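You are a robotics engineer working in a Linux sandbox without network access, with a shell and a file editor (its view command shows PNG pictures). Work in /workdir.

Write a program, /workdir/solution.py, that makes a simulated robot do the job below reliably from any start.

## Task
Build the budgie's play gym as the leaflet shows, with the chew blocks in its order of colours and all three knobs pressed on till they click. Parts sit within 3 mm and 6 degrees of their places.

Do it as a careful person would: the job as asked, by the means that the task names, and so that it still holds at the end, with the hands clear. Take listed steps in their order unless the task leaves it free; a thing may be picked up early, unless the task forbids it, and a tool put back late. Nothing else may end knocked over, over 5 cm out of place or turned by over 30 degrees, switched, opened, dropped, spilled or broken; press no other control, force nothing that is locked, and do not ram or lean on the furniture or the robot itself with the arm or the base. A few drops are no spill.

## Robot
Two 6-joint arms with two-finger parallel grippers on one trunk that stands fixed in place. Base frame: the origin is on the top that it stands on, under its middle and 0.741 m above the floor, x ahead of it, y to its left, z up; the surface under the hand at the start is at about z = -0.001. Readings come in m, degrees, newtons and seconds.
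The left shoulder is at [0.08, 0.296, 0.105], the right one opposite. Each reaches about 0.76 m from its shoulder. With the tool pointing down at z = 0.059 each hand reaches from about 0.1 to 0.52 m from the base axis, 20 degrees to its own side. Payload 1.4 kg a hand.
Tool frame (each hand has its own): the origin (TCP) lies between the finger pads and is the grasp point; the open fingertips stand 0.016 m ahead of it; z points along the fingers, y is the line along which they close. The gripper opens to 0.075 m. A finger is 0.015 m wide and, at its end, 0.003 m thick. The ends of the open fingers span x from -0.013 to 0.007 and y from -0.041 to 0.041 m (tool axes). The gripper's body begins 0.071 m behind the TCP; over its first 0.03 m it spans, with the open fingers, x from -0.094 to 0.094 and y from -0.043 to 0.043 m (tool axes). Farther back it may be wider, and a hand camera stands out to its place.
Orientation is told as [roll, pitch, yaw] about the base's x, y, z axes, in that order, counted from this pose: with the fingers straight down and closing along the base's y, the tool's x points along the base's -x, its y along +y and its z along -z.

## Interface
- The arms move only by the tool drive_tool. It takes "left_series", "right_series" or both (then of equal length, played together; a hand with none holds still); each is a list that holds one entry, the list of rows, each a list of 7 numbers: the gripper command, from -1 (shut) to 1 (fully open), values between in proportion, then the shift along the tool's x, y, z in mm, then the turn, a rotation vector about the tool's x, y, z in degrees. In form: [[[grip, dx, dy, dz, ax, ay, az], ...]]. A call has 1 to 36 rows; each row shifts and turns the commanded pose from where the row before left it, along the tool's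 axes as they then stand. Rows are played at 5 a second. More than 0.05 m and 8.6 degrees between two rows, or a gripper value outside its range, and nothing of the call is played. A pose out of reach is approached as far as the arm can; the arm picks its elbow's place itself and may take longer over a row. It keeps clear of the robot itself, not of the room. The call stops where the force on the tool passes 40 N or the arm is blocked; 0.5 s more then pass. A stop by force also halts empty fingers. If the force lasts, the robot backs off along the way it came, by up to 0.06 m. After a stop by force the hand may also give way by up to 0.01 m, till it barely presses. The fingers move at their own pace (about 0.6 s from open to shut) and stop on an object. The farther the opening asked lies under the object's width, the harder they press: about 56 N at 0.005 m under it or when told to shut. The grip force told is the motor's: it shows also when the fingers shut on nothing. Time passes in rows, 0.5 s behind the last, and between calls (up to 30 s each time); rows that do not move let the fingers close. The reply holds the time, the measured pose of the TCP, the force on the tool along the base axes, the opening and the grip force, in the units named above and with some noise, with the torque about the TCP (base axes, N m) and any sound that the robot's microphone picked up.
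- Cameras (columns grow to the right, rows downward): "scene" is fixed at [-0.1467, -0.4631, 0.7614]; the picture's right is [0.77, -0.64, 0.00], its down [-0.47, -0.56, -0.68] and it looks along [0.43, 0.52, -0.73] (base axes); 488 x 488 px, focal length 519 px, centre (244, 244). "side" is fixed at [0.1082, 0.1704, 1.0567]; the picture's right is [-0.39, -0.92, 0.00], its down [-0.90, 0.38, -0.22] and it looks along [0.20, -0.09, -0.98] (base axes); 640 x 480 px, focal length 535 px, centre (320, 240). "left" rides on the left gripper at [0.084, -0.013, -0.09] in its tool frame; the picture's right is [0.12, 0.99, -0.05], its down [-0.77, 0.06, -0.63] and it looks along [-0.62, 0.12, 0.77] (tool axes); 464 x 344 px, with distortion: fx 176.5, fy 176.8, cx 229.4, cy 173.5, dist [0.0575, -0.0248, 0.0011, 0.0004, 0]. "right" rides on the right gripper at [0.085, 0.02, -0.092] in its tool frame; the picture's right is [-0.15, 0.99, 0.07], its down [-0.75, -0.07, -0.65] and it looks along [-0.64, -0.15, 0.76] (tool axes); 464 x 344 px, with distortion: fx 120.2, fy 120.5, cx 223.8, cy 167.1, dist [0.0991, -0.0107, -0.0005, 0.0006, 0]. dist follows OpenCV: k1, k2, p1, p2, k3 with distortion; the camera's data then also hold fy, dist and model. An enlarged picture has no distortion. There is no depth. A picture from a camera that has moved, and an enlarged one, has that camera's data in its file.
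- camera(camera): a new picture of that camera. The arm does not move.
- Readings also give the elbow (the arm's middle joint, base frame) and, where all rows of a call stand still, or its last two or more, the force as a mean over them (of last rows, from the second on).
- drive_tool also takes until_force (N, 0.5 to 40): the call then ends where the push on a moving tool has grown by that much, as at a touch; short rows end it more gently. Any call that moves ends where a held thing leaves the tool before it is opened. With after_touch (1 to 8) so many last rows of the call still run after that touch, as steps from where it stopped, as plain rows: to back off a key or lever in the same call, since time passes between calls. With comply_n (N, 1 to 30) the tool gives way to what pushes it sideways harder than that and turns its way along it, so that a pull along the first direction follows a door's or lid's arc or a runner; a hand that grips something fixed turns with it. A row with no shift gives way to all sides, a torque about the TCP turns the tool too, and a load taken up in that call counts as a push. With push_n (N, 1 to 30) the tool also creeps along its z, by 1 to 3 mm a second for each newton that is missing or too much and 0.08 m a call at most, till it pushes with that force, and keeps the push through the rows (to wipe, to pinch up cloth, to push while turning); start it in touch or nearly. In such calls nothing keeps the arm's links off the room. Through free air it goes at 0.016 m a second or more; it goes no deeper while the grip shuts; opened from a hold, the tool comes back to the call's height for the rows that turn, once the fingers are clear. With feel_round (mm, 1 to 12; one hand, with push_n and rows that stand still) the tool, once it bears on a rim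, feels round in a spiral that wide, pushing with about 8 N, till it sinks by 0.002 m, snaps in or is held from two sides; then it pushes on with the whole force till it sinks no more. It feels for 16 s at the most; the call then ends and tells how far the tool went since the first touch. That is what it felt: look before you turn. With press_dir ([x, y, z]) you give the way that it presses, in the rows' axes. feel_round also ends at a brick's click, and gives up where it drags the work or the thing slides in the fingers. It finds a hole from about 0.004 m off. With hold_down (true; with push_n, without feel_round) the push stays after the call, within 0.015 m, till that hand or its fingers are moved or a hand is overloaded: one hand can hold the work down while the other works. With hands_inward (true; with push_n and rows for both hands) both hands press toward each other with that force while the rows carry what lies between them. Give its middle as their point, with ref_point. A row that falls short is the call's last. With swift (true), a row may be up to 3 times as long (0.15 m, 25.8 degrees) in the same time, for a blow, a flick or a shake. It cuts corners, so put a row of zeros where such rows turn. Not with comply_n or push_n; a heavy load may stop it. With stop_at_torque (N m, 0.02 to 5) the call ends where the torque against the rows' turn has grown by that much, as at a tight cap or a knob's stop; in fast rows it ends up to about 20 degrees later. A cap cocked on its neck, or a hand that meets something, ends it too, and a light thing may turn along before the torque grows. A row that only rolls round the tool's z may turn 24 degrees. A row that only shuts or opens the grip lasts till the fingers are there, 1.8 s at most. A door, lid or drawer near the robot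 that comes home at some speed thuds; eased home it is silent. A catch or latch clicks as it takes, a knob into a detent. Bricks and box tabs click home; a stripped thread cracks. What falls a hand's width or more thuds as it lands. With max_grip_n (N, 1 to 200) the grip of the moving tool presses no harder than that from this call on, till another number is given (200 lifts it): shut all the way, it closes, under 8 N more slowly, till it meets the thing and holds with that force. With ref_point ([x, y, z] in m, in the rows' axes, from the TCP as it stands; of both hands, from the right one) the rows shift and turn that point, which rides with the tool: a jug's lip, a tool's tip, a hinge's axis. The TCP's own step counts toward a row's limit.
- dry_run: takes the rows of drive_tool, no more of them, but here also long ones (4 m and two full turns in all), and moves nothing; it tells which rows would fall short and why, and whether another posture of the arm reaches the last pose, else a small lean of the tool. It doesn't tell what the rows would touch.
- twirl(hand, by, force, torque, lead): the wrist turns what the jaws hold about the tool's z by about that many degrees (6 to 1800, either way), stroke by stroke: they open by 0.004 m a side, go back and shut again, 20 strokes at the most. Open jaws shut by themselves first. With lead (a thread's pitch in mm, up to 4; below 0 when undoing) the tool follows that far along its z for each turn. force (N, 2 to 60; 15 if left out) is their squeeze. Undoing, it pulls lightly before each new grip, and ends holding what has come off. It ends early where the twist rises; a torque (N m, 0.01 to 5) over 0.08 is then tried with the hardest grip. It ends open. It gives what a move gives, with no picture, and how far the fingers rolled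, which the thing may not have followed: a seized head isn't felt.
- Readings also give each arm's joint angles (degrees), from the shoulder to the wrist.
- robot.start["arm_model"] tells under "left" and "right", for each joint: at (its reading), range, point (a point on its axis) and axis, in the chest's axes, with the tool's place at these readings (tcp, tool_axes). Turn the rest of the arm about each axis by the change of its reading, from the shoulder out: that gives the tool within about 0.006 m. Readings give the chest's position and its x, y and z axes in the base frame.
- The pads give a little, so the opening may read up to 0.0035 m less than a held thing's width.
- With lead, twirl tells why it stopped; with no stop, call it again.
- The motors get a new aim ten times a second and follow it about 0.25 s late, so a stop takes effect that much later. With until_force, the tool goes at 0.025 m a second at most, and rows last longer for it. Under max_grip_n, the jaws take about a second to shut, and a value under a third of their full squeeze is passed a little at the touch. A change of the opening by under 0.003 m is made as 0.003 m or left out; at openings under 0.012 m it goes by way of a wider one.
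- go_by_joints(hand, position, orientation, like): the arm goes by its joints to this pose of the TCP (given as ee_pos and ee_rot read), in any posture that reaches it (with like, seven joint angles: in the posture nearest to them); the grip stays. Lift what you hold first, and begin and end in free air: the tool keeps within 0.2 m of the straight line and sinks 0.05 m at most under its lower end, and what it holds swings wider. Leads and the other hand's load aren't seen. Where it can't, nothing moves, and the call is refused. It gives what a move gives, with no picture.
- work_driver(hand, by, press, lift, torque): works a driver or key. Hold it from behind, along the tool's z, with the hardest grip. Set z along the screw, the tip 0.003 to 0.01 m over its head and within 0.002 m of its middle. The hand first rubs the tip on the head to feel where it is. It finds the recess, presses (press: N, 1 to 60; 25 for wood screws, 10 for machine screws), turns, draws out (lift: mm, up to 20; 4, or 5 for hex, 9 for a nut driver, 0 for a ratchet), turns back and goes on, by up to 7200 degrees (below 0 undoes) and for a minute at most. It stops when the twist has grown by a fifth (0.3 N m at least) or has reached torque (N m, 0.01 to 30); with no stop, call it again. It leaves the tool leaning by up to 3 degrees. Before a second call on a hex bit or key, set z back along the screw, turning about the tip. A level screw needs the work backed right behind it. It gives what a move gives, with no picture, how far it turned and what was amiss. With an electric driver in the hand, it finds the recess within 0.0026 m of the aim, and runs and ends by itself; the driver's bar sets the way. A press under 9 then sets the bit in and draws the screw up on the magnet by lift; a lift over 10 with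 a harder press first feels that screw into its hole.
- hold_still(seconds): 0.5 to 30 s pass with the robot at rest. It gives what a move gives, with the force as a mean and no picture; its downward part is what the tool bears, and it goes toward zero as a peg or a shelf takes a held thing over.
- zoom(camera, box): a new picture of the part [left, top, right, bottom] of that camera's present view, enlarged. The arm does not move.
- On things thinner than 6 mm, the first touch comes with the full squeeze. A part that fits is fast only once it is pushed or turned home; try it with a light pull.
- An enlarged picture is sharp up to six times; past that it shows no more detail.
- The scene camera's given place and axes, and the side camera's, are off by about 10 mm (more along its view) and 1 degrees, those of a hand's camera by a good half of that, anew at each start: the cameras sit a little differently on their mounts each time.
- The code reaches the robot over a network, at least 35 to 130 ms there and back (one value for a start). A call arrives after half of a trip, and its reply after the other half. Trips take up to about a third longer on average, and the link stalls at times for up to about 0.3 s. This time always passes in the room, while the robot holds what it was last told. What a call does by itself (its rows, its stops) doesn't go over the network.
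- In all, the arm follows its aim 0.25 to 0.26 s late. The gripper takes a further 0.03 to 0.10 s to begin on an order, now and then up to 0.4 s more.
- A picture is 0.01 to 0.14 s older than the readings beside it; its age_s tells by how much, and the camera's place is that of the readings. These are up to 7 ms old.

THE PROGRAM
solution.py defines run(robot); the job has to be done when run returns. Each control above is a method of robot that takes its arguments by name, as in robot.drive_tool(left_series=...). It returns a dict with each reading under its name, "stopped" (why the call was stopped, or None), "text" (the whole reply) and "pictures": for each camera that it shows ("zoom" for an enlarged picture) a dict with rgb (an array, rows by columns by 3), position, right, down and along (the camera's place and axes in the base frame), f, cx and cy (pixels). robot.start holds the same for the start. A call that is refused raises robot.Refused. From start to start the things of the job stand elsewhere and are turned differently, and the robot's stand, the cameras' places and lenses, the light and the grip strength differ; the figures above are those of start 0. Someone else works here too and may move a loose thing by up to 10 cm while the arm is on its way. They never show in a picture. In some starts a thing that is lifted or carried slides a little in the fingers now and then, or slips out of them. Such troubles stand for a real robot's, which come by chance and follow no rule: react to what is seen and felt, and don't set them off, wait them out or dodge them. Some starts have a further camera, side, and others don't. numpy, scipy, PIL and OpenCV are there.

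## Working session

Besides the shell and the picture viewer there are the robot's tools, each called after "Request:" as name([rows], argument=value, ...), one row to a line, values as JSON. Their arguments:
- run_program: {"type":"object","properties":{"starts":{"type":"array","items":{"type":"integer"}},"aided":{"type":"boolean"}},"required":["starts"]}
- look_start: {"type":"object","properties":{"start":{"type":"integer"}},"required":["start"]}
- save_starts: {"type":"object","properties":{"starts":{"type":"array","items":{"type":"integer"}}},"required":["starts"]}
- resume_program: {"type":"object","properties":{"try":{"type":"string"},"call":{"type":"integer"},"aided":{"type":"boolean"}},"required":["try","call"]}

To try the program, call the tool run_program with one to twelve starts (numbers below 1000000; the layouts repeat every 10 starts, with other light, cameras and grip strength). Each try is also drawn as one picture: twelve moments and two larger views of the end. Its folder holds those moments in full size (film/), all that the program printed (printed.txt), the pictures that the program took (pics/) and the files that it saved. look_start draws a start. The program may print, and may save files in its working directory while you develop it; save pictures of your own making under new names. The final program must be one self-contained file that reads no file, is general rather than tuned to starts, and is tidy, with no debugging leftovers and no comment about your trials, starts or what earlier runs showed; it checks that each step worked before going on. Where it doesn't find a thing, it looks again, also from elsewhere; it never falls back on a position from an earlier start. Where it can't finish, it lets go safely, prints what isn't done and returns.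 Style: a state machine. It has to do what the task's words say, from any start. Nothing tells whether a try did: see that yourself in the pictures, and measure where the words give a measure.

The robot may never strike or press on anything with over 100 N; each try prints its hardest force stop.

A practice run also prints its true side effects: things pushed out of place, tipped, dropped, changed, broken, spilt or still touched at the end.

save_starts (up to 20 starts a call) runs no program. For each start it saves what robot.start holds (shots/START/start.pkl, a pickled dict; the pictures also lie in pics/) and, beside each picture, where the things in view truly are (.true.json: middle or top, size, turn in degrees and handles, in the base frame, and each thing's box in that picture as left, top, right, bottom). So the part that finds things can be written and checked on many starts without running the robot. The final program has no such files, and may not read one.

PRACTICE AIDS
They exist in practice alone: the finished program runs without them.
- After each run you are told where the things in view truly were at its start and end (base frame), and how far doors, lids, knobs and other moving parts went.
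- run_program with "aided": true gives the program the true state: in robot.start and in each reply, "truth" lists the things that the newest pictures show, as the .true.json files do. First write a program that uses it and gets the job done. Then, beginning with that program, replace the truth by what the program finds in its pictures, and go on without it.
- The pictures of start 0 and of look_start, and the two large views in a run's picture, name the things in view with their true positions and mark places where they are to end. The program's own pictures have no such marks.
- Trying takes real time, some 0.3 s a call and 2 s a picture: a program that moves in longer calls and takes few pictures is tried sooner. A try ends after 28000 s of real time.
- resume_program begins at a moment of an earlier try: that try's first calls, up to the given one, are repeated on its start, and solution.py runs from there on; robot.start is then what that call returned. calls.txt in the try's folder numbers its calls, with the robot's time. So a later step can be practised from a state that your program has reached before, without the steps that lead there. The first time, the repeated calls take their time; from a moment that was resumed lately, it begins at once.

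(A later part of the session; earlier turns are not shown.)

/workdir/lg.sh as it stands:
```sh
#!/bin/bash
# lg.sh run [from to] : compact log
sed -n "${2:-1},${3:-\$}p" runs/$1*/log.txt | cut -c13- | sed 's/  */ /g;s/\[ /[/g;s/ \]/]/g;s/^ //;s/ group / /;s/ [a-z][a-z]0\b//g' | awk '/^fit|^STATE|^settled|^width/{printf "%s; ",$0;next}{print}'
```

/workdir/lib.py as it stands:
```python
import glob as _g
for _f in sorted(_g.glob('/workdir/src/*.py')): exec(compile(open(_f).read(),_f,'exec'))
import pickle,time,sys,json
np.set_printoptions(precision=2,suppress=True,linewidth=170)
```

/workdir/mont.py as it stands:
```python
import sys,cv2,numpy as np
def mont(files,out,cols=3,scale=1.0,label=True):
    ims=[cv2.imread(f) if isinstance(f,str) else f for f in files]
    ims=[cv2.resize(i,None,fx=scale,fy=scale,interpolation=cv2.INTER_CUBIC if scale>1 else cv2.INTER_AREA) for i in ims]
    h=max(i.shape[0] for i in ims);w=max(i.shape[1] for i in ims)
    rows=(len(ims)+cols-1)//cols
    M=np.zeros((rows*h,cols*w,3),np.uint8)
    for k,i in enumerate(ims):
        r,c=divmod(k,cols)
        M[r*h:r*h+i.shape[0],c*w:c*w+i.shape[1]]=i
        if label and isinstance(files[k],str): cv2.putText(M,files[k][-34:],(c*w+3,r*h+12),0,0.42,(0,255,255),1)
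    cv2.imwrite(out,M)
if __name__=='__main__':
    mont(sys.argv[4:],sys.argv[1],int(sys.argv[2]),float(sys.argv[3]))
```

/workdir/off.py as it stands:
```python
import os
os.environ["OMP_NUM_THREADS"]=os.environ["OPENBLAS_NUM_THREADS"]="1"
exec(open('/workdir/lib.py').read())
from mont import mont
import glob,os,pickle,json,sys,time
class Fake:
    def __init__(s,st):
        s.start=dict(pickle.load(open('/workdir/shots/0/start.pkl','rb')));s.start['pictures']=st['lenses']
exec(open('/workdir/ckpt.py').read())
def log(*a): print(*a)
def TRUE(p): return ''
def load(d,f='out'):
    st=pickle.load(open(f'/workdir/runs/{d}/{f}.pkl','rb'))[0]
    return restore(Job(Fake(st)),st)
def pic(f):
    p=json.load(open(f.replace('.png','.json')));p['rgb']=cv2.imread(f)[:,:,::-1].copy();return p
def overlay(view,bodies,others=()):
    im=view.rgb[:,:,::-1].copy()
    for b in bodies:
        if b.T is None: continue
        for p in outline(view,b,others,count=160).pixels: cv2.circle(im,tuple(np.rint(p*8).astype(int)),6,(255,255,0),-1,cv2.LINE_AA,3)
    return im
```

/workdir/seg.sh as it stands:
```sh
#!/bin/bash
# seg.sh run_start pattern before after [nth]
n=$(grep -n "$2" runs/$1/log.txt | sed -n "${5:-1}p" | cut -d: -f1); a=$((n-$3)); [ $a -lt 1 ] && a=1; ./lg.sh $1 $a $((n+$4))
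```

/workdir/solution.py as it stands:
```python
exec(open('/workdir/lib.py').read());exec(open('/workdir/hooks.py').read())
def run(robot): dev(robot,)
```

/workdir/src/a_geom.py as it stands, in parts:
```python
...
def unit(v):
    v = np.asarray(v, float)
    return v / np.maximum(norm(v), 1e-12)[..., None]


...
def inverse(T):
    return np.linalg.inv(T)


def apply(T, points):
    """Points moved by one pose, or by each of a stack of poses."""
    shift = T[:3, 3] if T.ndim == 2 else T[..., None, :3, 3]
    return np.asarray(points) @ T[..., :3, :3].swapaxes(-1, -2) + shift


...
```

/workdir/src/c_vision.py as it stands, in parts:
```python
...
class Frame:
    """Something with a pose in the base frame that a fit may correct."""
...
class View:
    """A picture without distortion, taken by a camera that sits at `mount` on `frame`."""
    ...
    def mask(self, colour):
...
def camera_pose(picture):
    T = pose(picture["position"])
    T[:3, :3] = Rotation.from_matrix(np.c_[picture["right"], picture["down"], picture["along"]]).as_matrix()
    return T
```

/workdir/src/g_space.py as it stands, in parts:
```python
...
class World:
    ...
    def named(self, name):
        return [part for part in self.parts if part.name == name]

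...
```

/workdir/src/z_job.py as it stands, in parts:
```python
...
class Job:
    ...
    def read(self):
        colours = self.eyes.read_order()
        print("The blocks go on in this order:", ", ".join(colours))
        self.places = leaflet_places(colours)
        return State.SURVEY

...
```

```bash
cd /workdir && python3 -c "
from mont import mont
import glob
f=lambda s,n:sorted(glob.glob('runs/031_start%d/fits/%04d_*.jpg'%(s,n)))
mont(f(150,211)[1:]+f(158,227)[1:2]+f(153,348)+f(153,363)[:2]+f(154,247)[:1],'v/a.png',3,0.95,False)"
```

```text
(no output)
```

View /workdir/v/a.png

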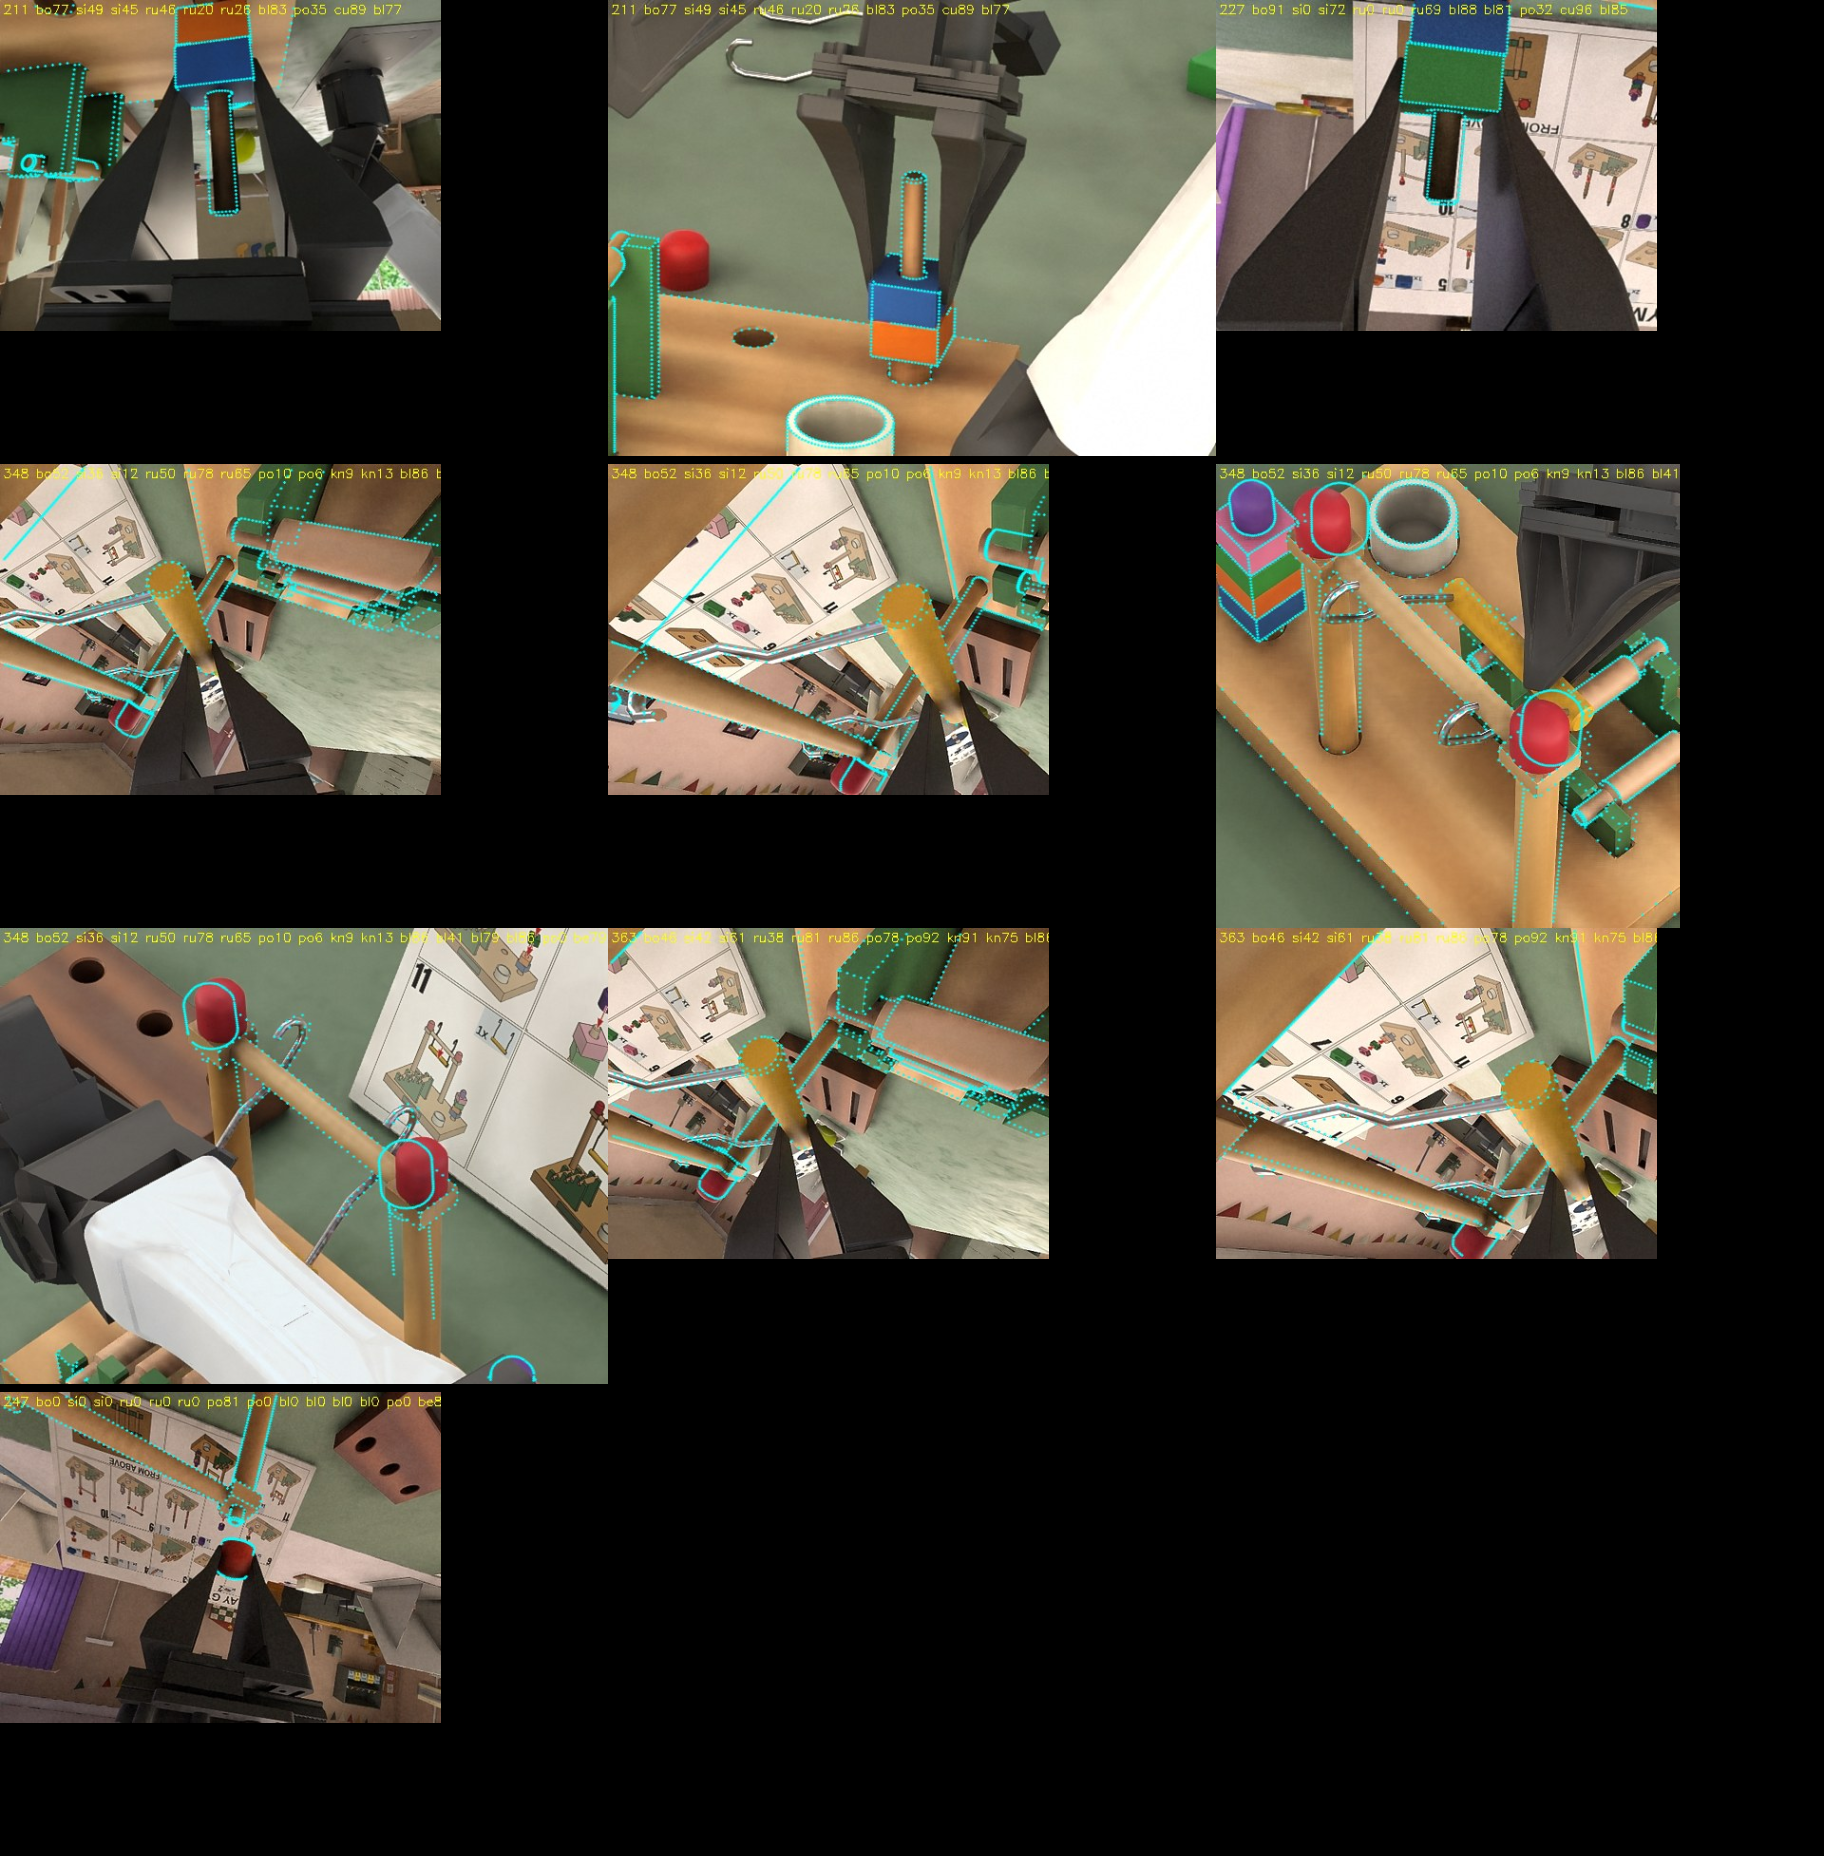

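```bash
cd /workdir && F='s/ si[0-9]\+//g;s/ ru[0-9]\+//g;s/ bl[0-9]\+//g;s/ kn[0-9]\+//g;s/ cu[0-9]\+//g'; echo 151; grep MOVED runs/031_start151/log.txt | head -3; ./seg.sh 031_start151 "PLACE cup" 0 14 | cut -c1-300; echo 156; ./seg.sh 031_start156 "PLACE" 0 62 | cut -c1-330
```

```text
151
 205  326.6 MOVED play gym board [ 390. -235.   13.] 0 by 18
 205  326.6 MOVED swing post [438. 143.  95.] 0 by 16
 205  326.6 MOVED swing post [468.  34.  95.] 0 by 18
PLACE cup left inf 
SETBACK the cup is not where it was
STATE RECOVER ; STATE SURVEY ; fit 320 bo97 si81 si82 ru87 ru72 ru76 po77 cu5; sits 0.05 [0.11 0.02 0.32 -0.02 0.08 -0.] T[17. -379. -17.] 0
fit 321 bo96 si88 si79 ru84 ru74 ru72 po76 cu5; sits 0.05 [0.09 -0. 0.3 0.01 0.05 -0.] T[15. -379. -17.] 0
fit 322 bo97 si85 si87 ru83 ru62 ru71 po75 cu4; sits 0.04 [0.09 0.03 0.34 -0.03 0.07 0.] T[14. -379. -18.] 0
fit 380 identify ma75; fit 381 identify ma48; fit 382 identify ma50; fit 385 identify ma49; STATE CHOOSE ck463; 
156
PLACE ladder side left 5.8 stopover
STATE PICK ; fit 57 ra92 si50 si51 po81 po96 po89; moved [1.15 -0.25 -2.5 -0.19 0.24 0.24]
fit 58 ra91 si48 si48 po88 po88; moved [-1.57 -2.18 -0.21 -0.02 -0.08 -0.39]
settled [2.53 -0.89 1.57 0.34 0.13 -0.01]; width 9.7 of 10.1; fit 59 hold si78; fit 60 hold si79; fit 61 hold si32; fit 62 hold si33; hold [-1.39 0.06 -1.22 -0.31 -0.02 -0.]
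STATE SET_DOWN ; fit 63 hold si64; fit 64 hold si64; fit 65 hold si50; fit 66 hold si19; hold [0.07 0. -0.33 0.11 -0.13 -0.]
STATE CHOOSE ck128; PLACE ladder side right 0.8 
STATE PICK ; fit 67 loose si39; fit 68 loose si37; fit 69 loose si39; SETBACK the ladder side is not where it was
STATE RECOVER ; MOVED ladder side [166. 143. 37.] 0 by 187
STATE SURVEY ; fit 70 bo77 si4; sits 0.04 [0.02 -0.44 -0.05 0.45 -0.01 0.05] T[2. 196. -7.] 0
fit 71 bo77 si4; sits 0.04 [-0.02 -0.22 0.06 0.34 0. -0.05] T[3. 196. -7.] 0
fit 72 bo76 si4; sits 0.04 [0. -0.69 -0.06 0.78 -0. 0.03] T[2. 196. -7.] 0
STATE CHOOSE ck175; PLACE ladder side left 6.0 stopover
STATE PICK ; fit 73 ra94 si61 po92 po89; moved [0.46 0.66 0.45 0.06 -0.18 -0.06]
fit 74 ra92 si59 po86 po92; moved [-0.14 0.65 -0.46 0.34 0.03 -0.05]
settled [-0.37 0.1 0.93 -0.17 -0.3 0.04]; width 9.7 of 10.1; fit 75 hold si55; fit 76 hold si55; fit 77 hold si33; fit 78 hold si21; hold [-0.25 0.06 -0.36 -0.11 0.44 0.07]
STATE SET_DOWN ; fit 79 hold si46; fit 80 hold si45; fit 81 hold si44; fit 82 hold si8; SETBACK the ladder side is not seen in the fingers
STATE RECOVER ; STATE SET_DOWN ; fit 83 hold si15; fit 84 hold si15; fit 85 hold si14; fit 86 hold si31; SETBACK the ladder side is not seen in the fingers
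STATE RECOVER ; 
```

```bash
cd /workdir && ./seg.sh 031_start151 "PLACE cup" 0 16 2| cut -c1-200 | head -4;  n=$(grep "loose cu" runs/031_start151/log.txt | head -1 | awk '{print $4}'); python3 -c "
from mont import mont
import glob
f=lambda s,n:sorted(glob.glob('runs/031_start%d/fits/%04d_*.jpg'%(s,n)))
mont(f(156,67)+f(156,79)+f(156,83)+f(151,380)+f(151,$n)+f(151,$n+1),'v/a.png',3,1,False)"
```

```text
PLACE cup right 4.6 
STATE PICK ; fit 386 loose cu11; fit 387 loose cu11; fit 388 loose cu10; SETBACK the cup is not where it was
STATE RECOVER ; STATE SURVEY ; fit 389 bo96 si84 si78 ru82 ru70 ru73 po78 cu6; sits 0.06 [0.11 0. 0.34 -0. 0.06 -0.] T[17. -379. -17.] 0
fit 390 bo96 si84 si80 ru81 ru71 ru69 po72 cu5; sits 0.05 [0.11 -0. 0.3 0. 0.06 0.] T[14. -379. -17.] 0
```

View /workdir/v/a.png

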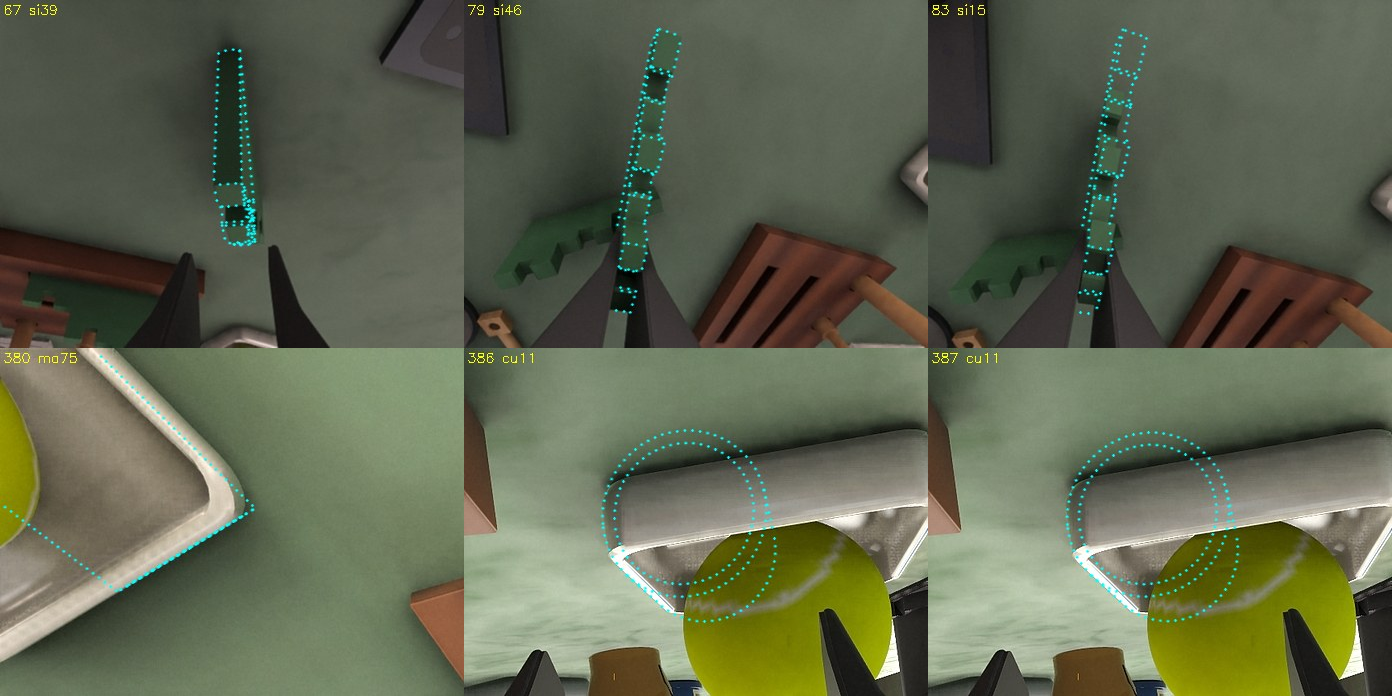

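```bash
cd /workdir && grep -n "def ball_pieces" -A6 src/b_shapes.py; sed -n 224,245p src/b_shapes.py; cat > /tmp/c.py <<'E'
exec(open('/workdir/off.py').read())
d='031_start151';cks=sorted(glob.glob(f'runs/{d}/ck*.pkl'),key=lambda f:int(f.split('ck')[-1][:-4]))
job=load(d,cks[0].split('/')[-1][:-4]);w=job.world
print(w.named('cup')[0].T[:3,3],w.ball.T)
P=np.array([.406,-.709,.015]);ims=[]
fs=sorted(glob.glob(f'runs/{d}/pics/*.json'),key=lambda f:int(f.split('/')[-1].split('_')[0]))
for f in fs:
    p=json.load(open(f));T=camera_pose(p);s=apply(inverse(T),P);px=s[:2]/s[2]*p['f']+[p['cx'],p['cy']]
    if s[2]>0 and 10<px[0]<454 and 10<px[1]<300 and unit(T[:3,3]-P)[2]>.45:
        v=View(pic(f.replace('.json','.png')),Frame(T));im=v.rgb[:,:,::-1].copy();m=im.copy();m[v.mask('white')>0]=(255,0,255)
        cv2.circle(im,tuple(px.astype(int)),25,(0,0,255));ims.append((f.split('/')[-1],np.vstack([im,m])))
print([n for n,_ in ims])
mont([i for _,i in ims[:16:4]],'v/a.png',4,.75,False)
E
python3 /tmp/c.py
```

```text
155:def ball_pieces():
156-    """A tennis ball in its tray."""
157-    ball = turned_piece([(33 * np.sin(a), 35 - 33 * np.cos(a)) for a in np.linspace(0, np.pi, 13)], [(1, 11)])
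158-    return [ball, (np.zeros((0, 4, 3)), rod_piece((0, 0, 0), (0, 0, 20), 70)[1])]
159-
160-
161-def side_pieces():
ARM_FOOT = Shape([box_piece((-45, 45), (-115, 115), (-115, -98)), rod_piece((0, 0, -105), (0, 0, 45), 55)])
POLE = Shape([turned_piece([(53, -10), (45, 55), (33, 70), (33, 105), (0, 105)], [(0, 3)]), rod_piece((0, 0, 100), (-250, 0, 850), 18)])


def hand_balls():
    """Balls that fill the gripper, as rows of x, y, z, radius and the share of the opening that adds to y."""
    balls = [(x, y, -70, 14, 0) for x in (-4, -30, -58, -85) for y in (-30, 0, 30)]
    balls += [(-44, 0, -105, 34, 0), (-44, 0, -135, 34, 0), (-86, 0, -96, 17, 0)] + [(x, 0, x / 5 - 120, 10, 0) for x in (0, 20, 40, 60)]
    for side in (1, -1):
        balls += [(x, 15 * side, -58, 14, side / 2) for x in (-5, -31, -58, -85)]
        for z in (14.3, 9, 3, -4, -12, -21, -32, -44):
            back, front, inner, outer = (np.interp(-z, -FINGER[:, 0], FINGER[:, k]) for k in range(1, 5))
            r = (outer - inner) / 2
            xs = np.linspace(back + 1.3 * r, front - r, 1 + int((front - back) / max(5.5, 2.6 * r)))
            balls += [(x, side * (inner + r), z, r, side / 2) for x in xs]
    return np.array(balls) * [MM, MM, MM, MM, 1]


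HAND_BALLS = hand_balls()
[0.54 0.01 0.02] [[ 0.83 -0.55  0.05  0.18]
 [ 0.55  0.83  0.04  0.21]
 [-0.06 -0.01  1.    0.01]
 [ 0.    0.    0.    1.  ]]
['000_scene.json', '025_zoom.json', '095_zoom.json', '152_zoom.json', '495_zoom.json', '525_zoom.json', '603_zoom.json', '688_zoom.json', '768_zoom.json', '843_zoom.json', '933_zoom.json', '1018_zoom.json']
```

View /workdir/v/a.png

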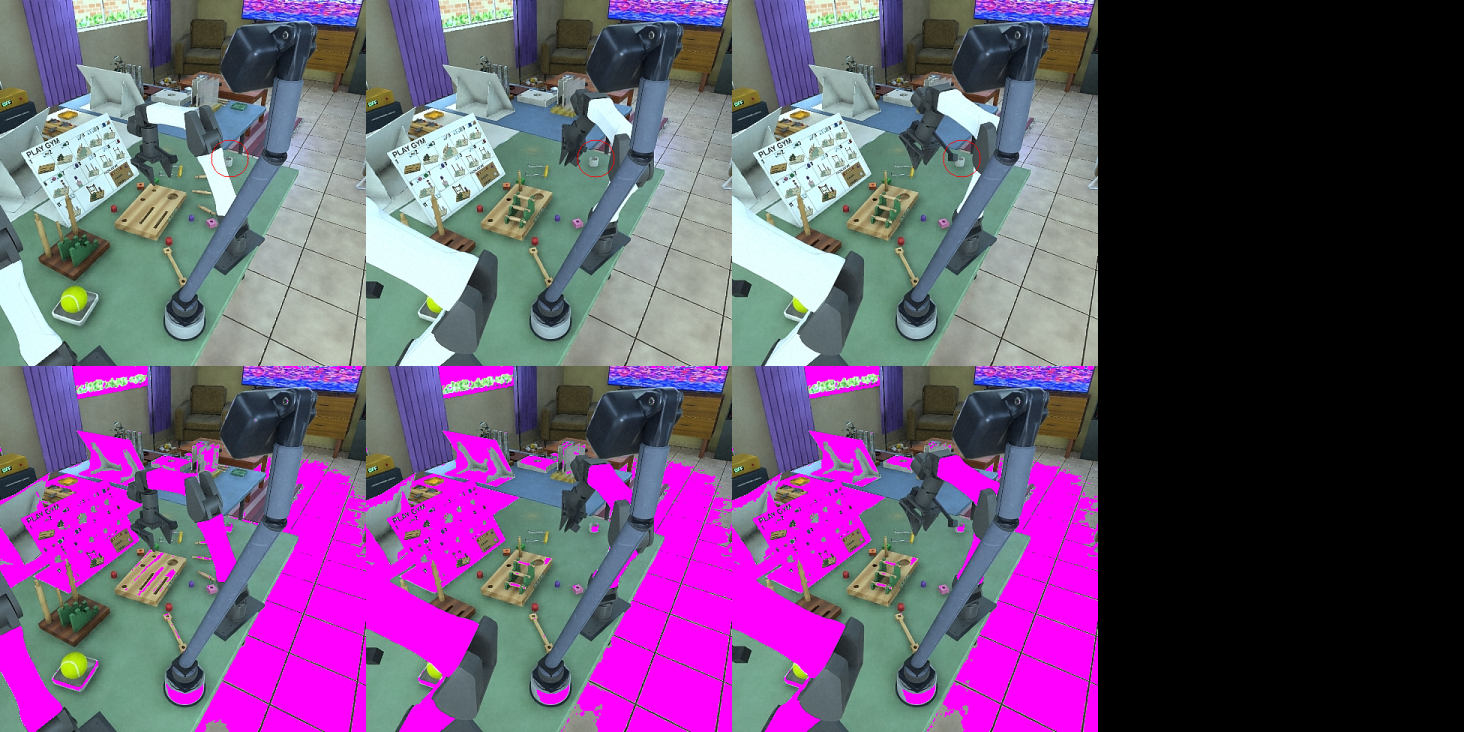

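```bash
cd /workdir && cat > raw.py <<'E'
import glob,cv2,numpy as np
def raw(d,n,i=0):
    "raw picture file behind a fit overlay"
    o=cv2.imread(f'runs/{d}/fits/{n:04d}_{i}.jpg');import os
    t=os.path.getmtime(f'runs/{d}/fits/{n:04d}_{i}.jpg');best=(1e9,None)
    s=cv2.resize(o,(32,24),interpolation=cv2.INTER_AREA).astype(float)
    if d not in C: C[d]=[(f,cv2.resize(cv2.imread(f),(32,24),interpolation=cv2.INTER_AREA)) for f in glob.glob(f'runs/{d}/pics/*.png')]
    return min(C[d],key=lambda e:np.median(np.abs(e[1]-s))+.1*np.abs(e[1]-s).mean())[0]
C={}
E
cat > /tmp/c.py <<'E'
exec(open('/workdir/off.py').read())
from raw import raw
ims=[]
for d,n in (('031_start156',67),('031_start156',79),('031_start156',58),('031_start156',73)):
    f=raw(d,n);print(f);v=View(pic(f),Frame(np.eye(4)));h,s,val=cv2.split(v.hsv)
    g=(h>80)&(h<170);print(np.percentile(s[g],[10,30,50,70,90,97]).round(2),g.mean(),np.median(h[g]))
    m=v.rgb[:,:,::-1].copy();m[v.mask('green')>0]=(255,0,255)
    ims.append(np.vstack([m,cv2.applyColorMap((np.clip(s*g/.6,0,1)*255).astype(np.uint8),cv2.COLORMAP_JET)]))
mont(ims,'v/a.png',4,.7,False)
E
python3 /tmp/c.py;  F='s/ si[0-9]\+//g;s/ ru[0-9]\+//g;s/ bl[0-9]\+//g;s/ kn[0-9]\+//g;s/ cu[0-9]\+//g'; echo 155; ./seg.sh 031_start155 "PLACE swing [lr]" 0 40 | cut -c1-260 | sed "$F"; echo 158;  ./seg.sh 031_start158 "PLACE beam" 0 28 | cut -c1-260 | sed "$F"
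```

```text
runs/031_start156/pics/157_zoom.png
[0.13 0.14 0.15 0.16 0.2  0.33] 0.7757629805786762 87.76794
runs/031_start156/pics/222_zoom.png
[0.15 0.16 0.16 0.17 0.24 0.34] 0.7852135354736425 94.71294
runs/031_start156/pics/138_zoom.png
[0.13 0.15 0.16 0.17 0.33 0.35] 0.5424717598097503 95.297844
runs/031_start156/pics/209_zoom.png
[0.15 0.15 0.16 0.16 0.18 0.3 ] 0.44441760800634167 93.42298
155
PLACE swing right 11.1 stopover
STATE PICK ; fit 313 loose sw84; moved [0.42 -0.61 -2.78 0.18 -0.28 -0.04]
fit 314 loose sw77; moved [-0.59 2.42 -0.03 0.02 -0.08 0.17]
settled [-1.09 0.45 -0.08 0.23 0.02 -0.26]; width 11.8 of 13.3; fit 315 hold sw70; fit 316 hold sw71; fit 317 hold sw70; fit 318 hold sw73; hold [0.97 -0.03 0.76 -0.44 -0.17 0.12]
STATE SET_DOWN ; fit 319 hold sw63; fit 320 hold sw66; fit 321 hold sw65; fit 322 hold sw62; hold [0.09 0.02 0.26 0.26 0.3 -0.05]
STATE CHOOSE ck837; PLACE swing left 6.5 
STATE PICK ; fit 323 loose sw76; moved [-0.31 -1.59 1.41 -0.2 -0.07 0.34]
fit 324 loose sw73; moved [3.49 1.82 -0. -0.13 -0.12 0.36]
settled [0.74 -1.5 -2.14 0.4 0.47 -0.06]; width 11.8 of 13.3; fit 325 hold sw67; fit 326 hold sw67; fit 327 hold sw68; fit 328 hold sw67; hold [-0.25 -0.01 0.09 0.07 -0.31 0.12]
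STATE FIT ; STOPPED stopped in row 7 (left hand): the held thing left the tool; the commanded pose is now the measured one
HALT [] [-14.67 -2.44 124.56 40.05 39.18 -17.21] [-41.18 30.12 55.73 65.99 -9.8 -55.55]
SETBACK the swing is not where it was
STATE RECOVER ; MOVED yellow swing [429. -79. 0.] 86 by 1000
anchor False [-0.01 -0.01 -0. 0.02 -0. -0.01]
STATE SURVEY ; 
158
PLACE beam left 5.2 
STATE PICK ; fit 279 loose be89; moved [-4.24 2.69 0.74 -0.11 0.36 0.51]
fit 280 loose be90; moved [1.05 0.39 -0.38 0.02 0.17 -0.04]
settled [1.87 1.69 -2.48 0.12 0.38 0.16]; width 10.2 of 11.6; fit 281 hold be85; hold [-0.93 -0.26 1.28 -0.86 -0.2 -0.14]
STATE FIT ; SETBACK the beam sits badly in the fingers
STATE RECOVER ; STATE SURVEY ; STATE FIT ; SETBACK the beam sits badly in the fingers
STATE RECOVER ; STATE SET_DOWN ; fit 282 hold be82; hold [-0.01 0.03 0.12 0.07 0.03 0.01]
STATE CHOOSE ck743; PLACE beam left 6.4 
STATE PICK ; fit 283 loose be87; moved [1.32 -2.53 1.01 0.15 0.22 -0.14]
fit 284 loose be83; moved [-2.85 -0.4 -1. 0.17 0.11 -0.3]
settled [-1.43 0.88 -2.79 0.06 -0.43 -0.09]; width 10.2 of 11.6; 
```

View /workdir/v/a.png

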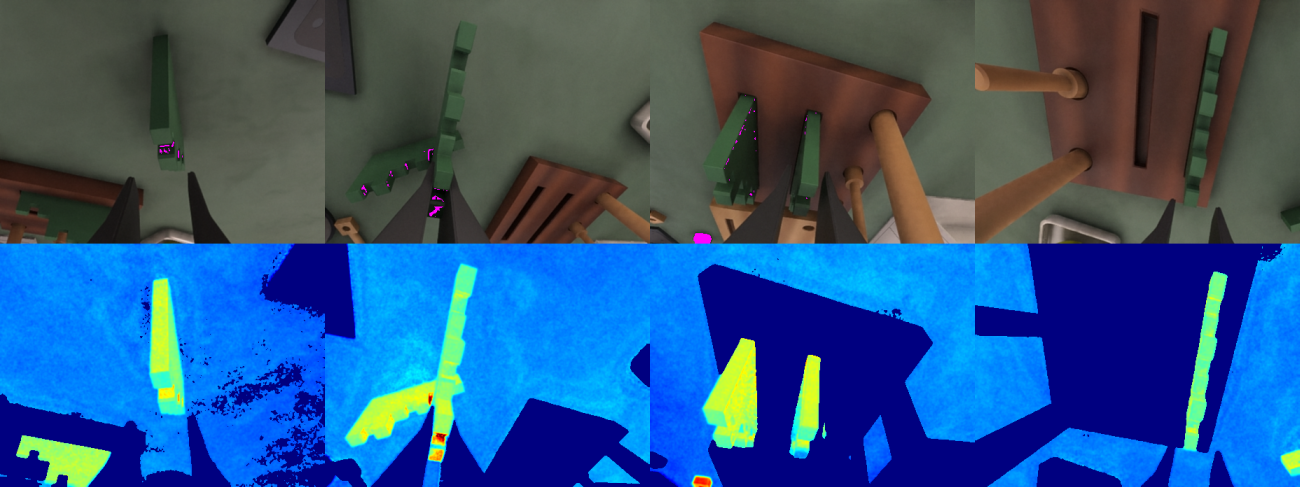

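```bash
cd /workdir && cat > /tmp/c.py <<'E'
import glob,json,cv2,numpy as np
rows=[]
for f in glob.glob('shots/*/pics/*.true.json'):
    t=json.load(open(f));t=t if isinstance(t,list) else t.get('things',t)
    im=cv2.imread(f.replace('.true.json','.png'))[:,:,::-1]
    h,s,v=cv2.split(cv2.cvtColor(cv2.GaussianBlur(im/np.float32(255),(0,0),.9),cv2.COLOR_RGB2HSV))
    g=(h>70)&(h<175)&(v>.15)
    for o in t:
        if o['name']=='ladder side' and o.get('box'):
            l,tp,r,b=[max(0,int(x)) for x in o['box']];gg=g[tp:b,l:r]
            if gg.sum()>250: rows.append((np.median(s[g]),np.percentile(s[g],90),np.percentile(s[tp:b,l:r][gg],75),np.median(h[g]),np.median(h[tp:b,l:r][gg])))
R=np.array(sorted(rows));np.set_printoptions(precision=2,suppress=True)
for c in np.array_split(R,8): print(c.mean(0),(c[:,2]-c[:,0]).min().round(2),c[:,4].min(),c[:,4].max())
E
python3 /tmp/c.py; F='s/ si[0-9]\+//g;s/ ru[0-9]\+//g;s/ bl[0-9]\+//g;s/ kn[0-9]\+//g;s/ cu[0-9]\+//g;s/fit [0-9]* hold//g'; ./seg.sh 031_start155 "PLACE swing [lr]" 0 60 3| cut -c1-260 | sed "$F" | head -32
```

```text
[  0.12   0.15   0.38 107.81 113.3 ] 0.17 97.63307 131.76419
[  0.15   0.17   0.39 103.29 112.17] 0.13 91.61337 126.46066
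[  0.17   0.2    0.39 101.65 110.38] 0.15 92.11663 132.82141
[  0.19   0.23   0.42  99.71 109.19] 0.11 92.57381 124.98947
[  0.21   0.23   0.43  96.29 106.92] 0.14 94.09816 126.73381
[  0.24   0.28   0.45  89.35 104.53] 0.09 77.14877 115.42024
[  0.27   0.32   0.48  86.47 103.3 ] 0.11 86.90103 122.29148
[ 0.36  0.39  0.5  84.96 98.85] 0.01 76.22069 116.440796
PLACE swing left 6.6 
STATE PICK ; fit 338 loose sw84; moved [0.62 -2.47 2.24 0.14 -0.13 0.17]
fit 339 loose sw81; moved [-0.61 0.33 -0.13 0.06 -0.06 -0.04]
settled [-0.88 0.19 -1.65 -0.14 -0.04 -0.1]; width 11.8 of 13.3;  sw83; hold [1.37 -0.03 0.32 -0.05 -0.37 -0.03]
STATE FIT ;  sw81; hold [-0.42 -0.21 0.12 -0.54 1.48 0.11]
fit 342 bo86 po78 po88 be56 sw69; seen [11.55 24.87 5.23 16.7 -2.92 -1.15] T[-0. -2. -0.] 37
MOVED ladder rung [249. 142. 81.] 90 by 15
fit 343 bo85 po86 po89 be62 sw19;  sw22;  sw33;  sw57;  sw56; SETBACK the swing is not seen in the fingers
STATE RECOVER ; STATE SET_DOWN ; MOVED swing post [343. -41. 27.] 86 by 97
MOVED swing post [228. -102. 1.] 88 by 182
MOVED top beam [250. -5. 18.] 87 by 156
SOUND thud
MOVED swing post [320. -63. 26.] 87 by 112
MOVED swing post [197. -102. 1.] 88 by 184
MOVED top beam [235. -10. 17.] 88 by 160
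 sw2;  sw2;  sw21;  sw24; SETBACK the swing is not seen in the fingers
STATE RECOVER ; STATE SURVEY ; STATE FIT ;  sw1;  sw4;  sw22;  sw26; SETBACK the swing is not seen in the fingers
STATE RECOVER ; STATE SET_DOWN ;  sw6;  sw6;  sw6;  sw25; SETBACK the swing is not seen in the fingers
STATE RECOVER ; STATE SURVEY ; STATE FIT ;  sw7;  sw7;  sw8;  sw28; SETBACK the swing is not seen in the fingers
STATE RECOVER ; STATE SET_DOWN ; 
```

```bash
cd /workdir && ls && wc -l src/*.py && cat stub.sh && cat ed.py && ls runs 2>/dev/null | tail -5
```

```text
boardfits.pkl
boardfits2.pkl
ckpt.py
cmp.py
colstat.py
dev0.py
dev1.py
dev_resume.py
devv.py
diag.py
e1.py
ed.py
fail.pkl
finit.pkl
fl.sh
hooks.py
judge.py
kin.pkl
lg.sh
lib.py
m.sh
mont.py
o1
o2
off.py
old
p1.txt
p2.txt
pc.py
pics
plantest.py
pt.sh
raw.py
runs
seg.sh
settled.py
shares.py
shots
solution.py
src
start0
stub.sh
t1.py
t2.py
t3.py
t4.py
v
views.pkl
   210 src/a_geom.py
   242 src/b_shapes.py
   312 src/c_vision.py
    79 src/d_rig.py
   178 src/e_arm.py
   106 src/f_parts.py
   148 src/g_space.py
   272 src/h_eyes.py
   171 src/i_plan.py
   116 src/j_gauge.py
   295 src/k_fitter.py
   200 src/z_job.py
  2329 total
#!/bin/bash
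# stub.sh 'args of dev'
cat > /workdir/solution.py <<EOT
exec(open('/workdir/lib.py').read());exec(open('/workdir/hooks.py').read())
def run(robot): dev(robot,$1)
EOT
def sub(p,*pairs):
    import glob
    p=glob.glob('/workdir/src/'+p+'*')[0];s=open(p).read()
    for a,b in zip(pairs[::2],pairs[1::2]):
        if '…' in a:
            x,y=a.split('…');i=s.index(x);j=s.index(y,i+len(x))+len(y);s=s[:i]+b+s[j:]
        else:
            assert a in s,(p,a)
            s=s.replace(a,b)
    open(p,'w').write(s)
031_start155
031_start156
031_start157
031_start158
031_start159
```

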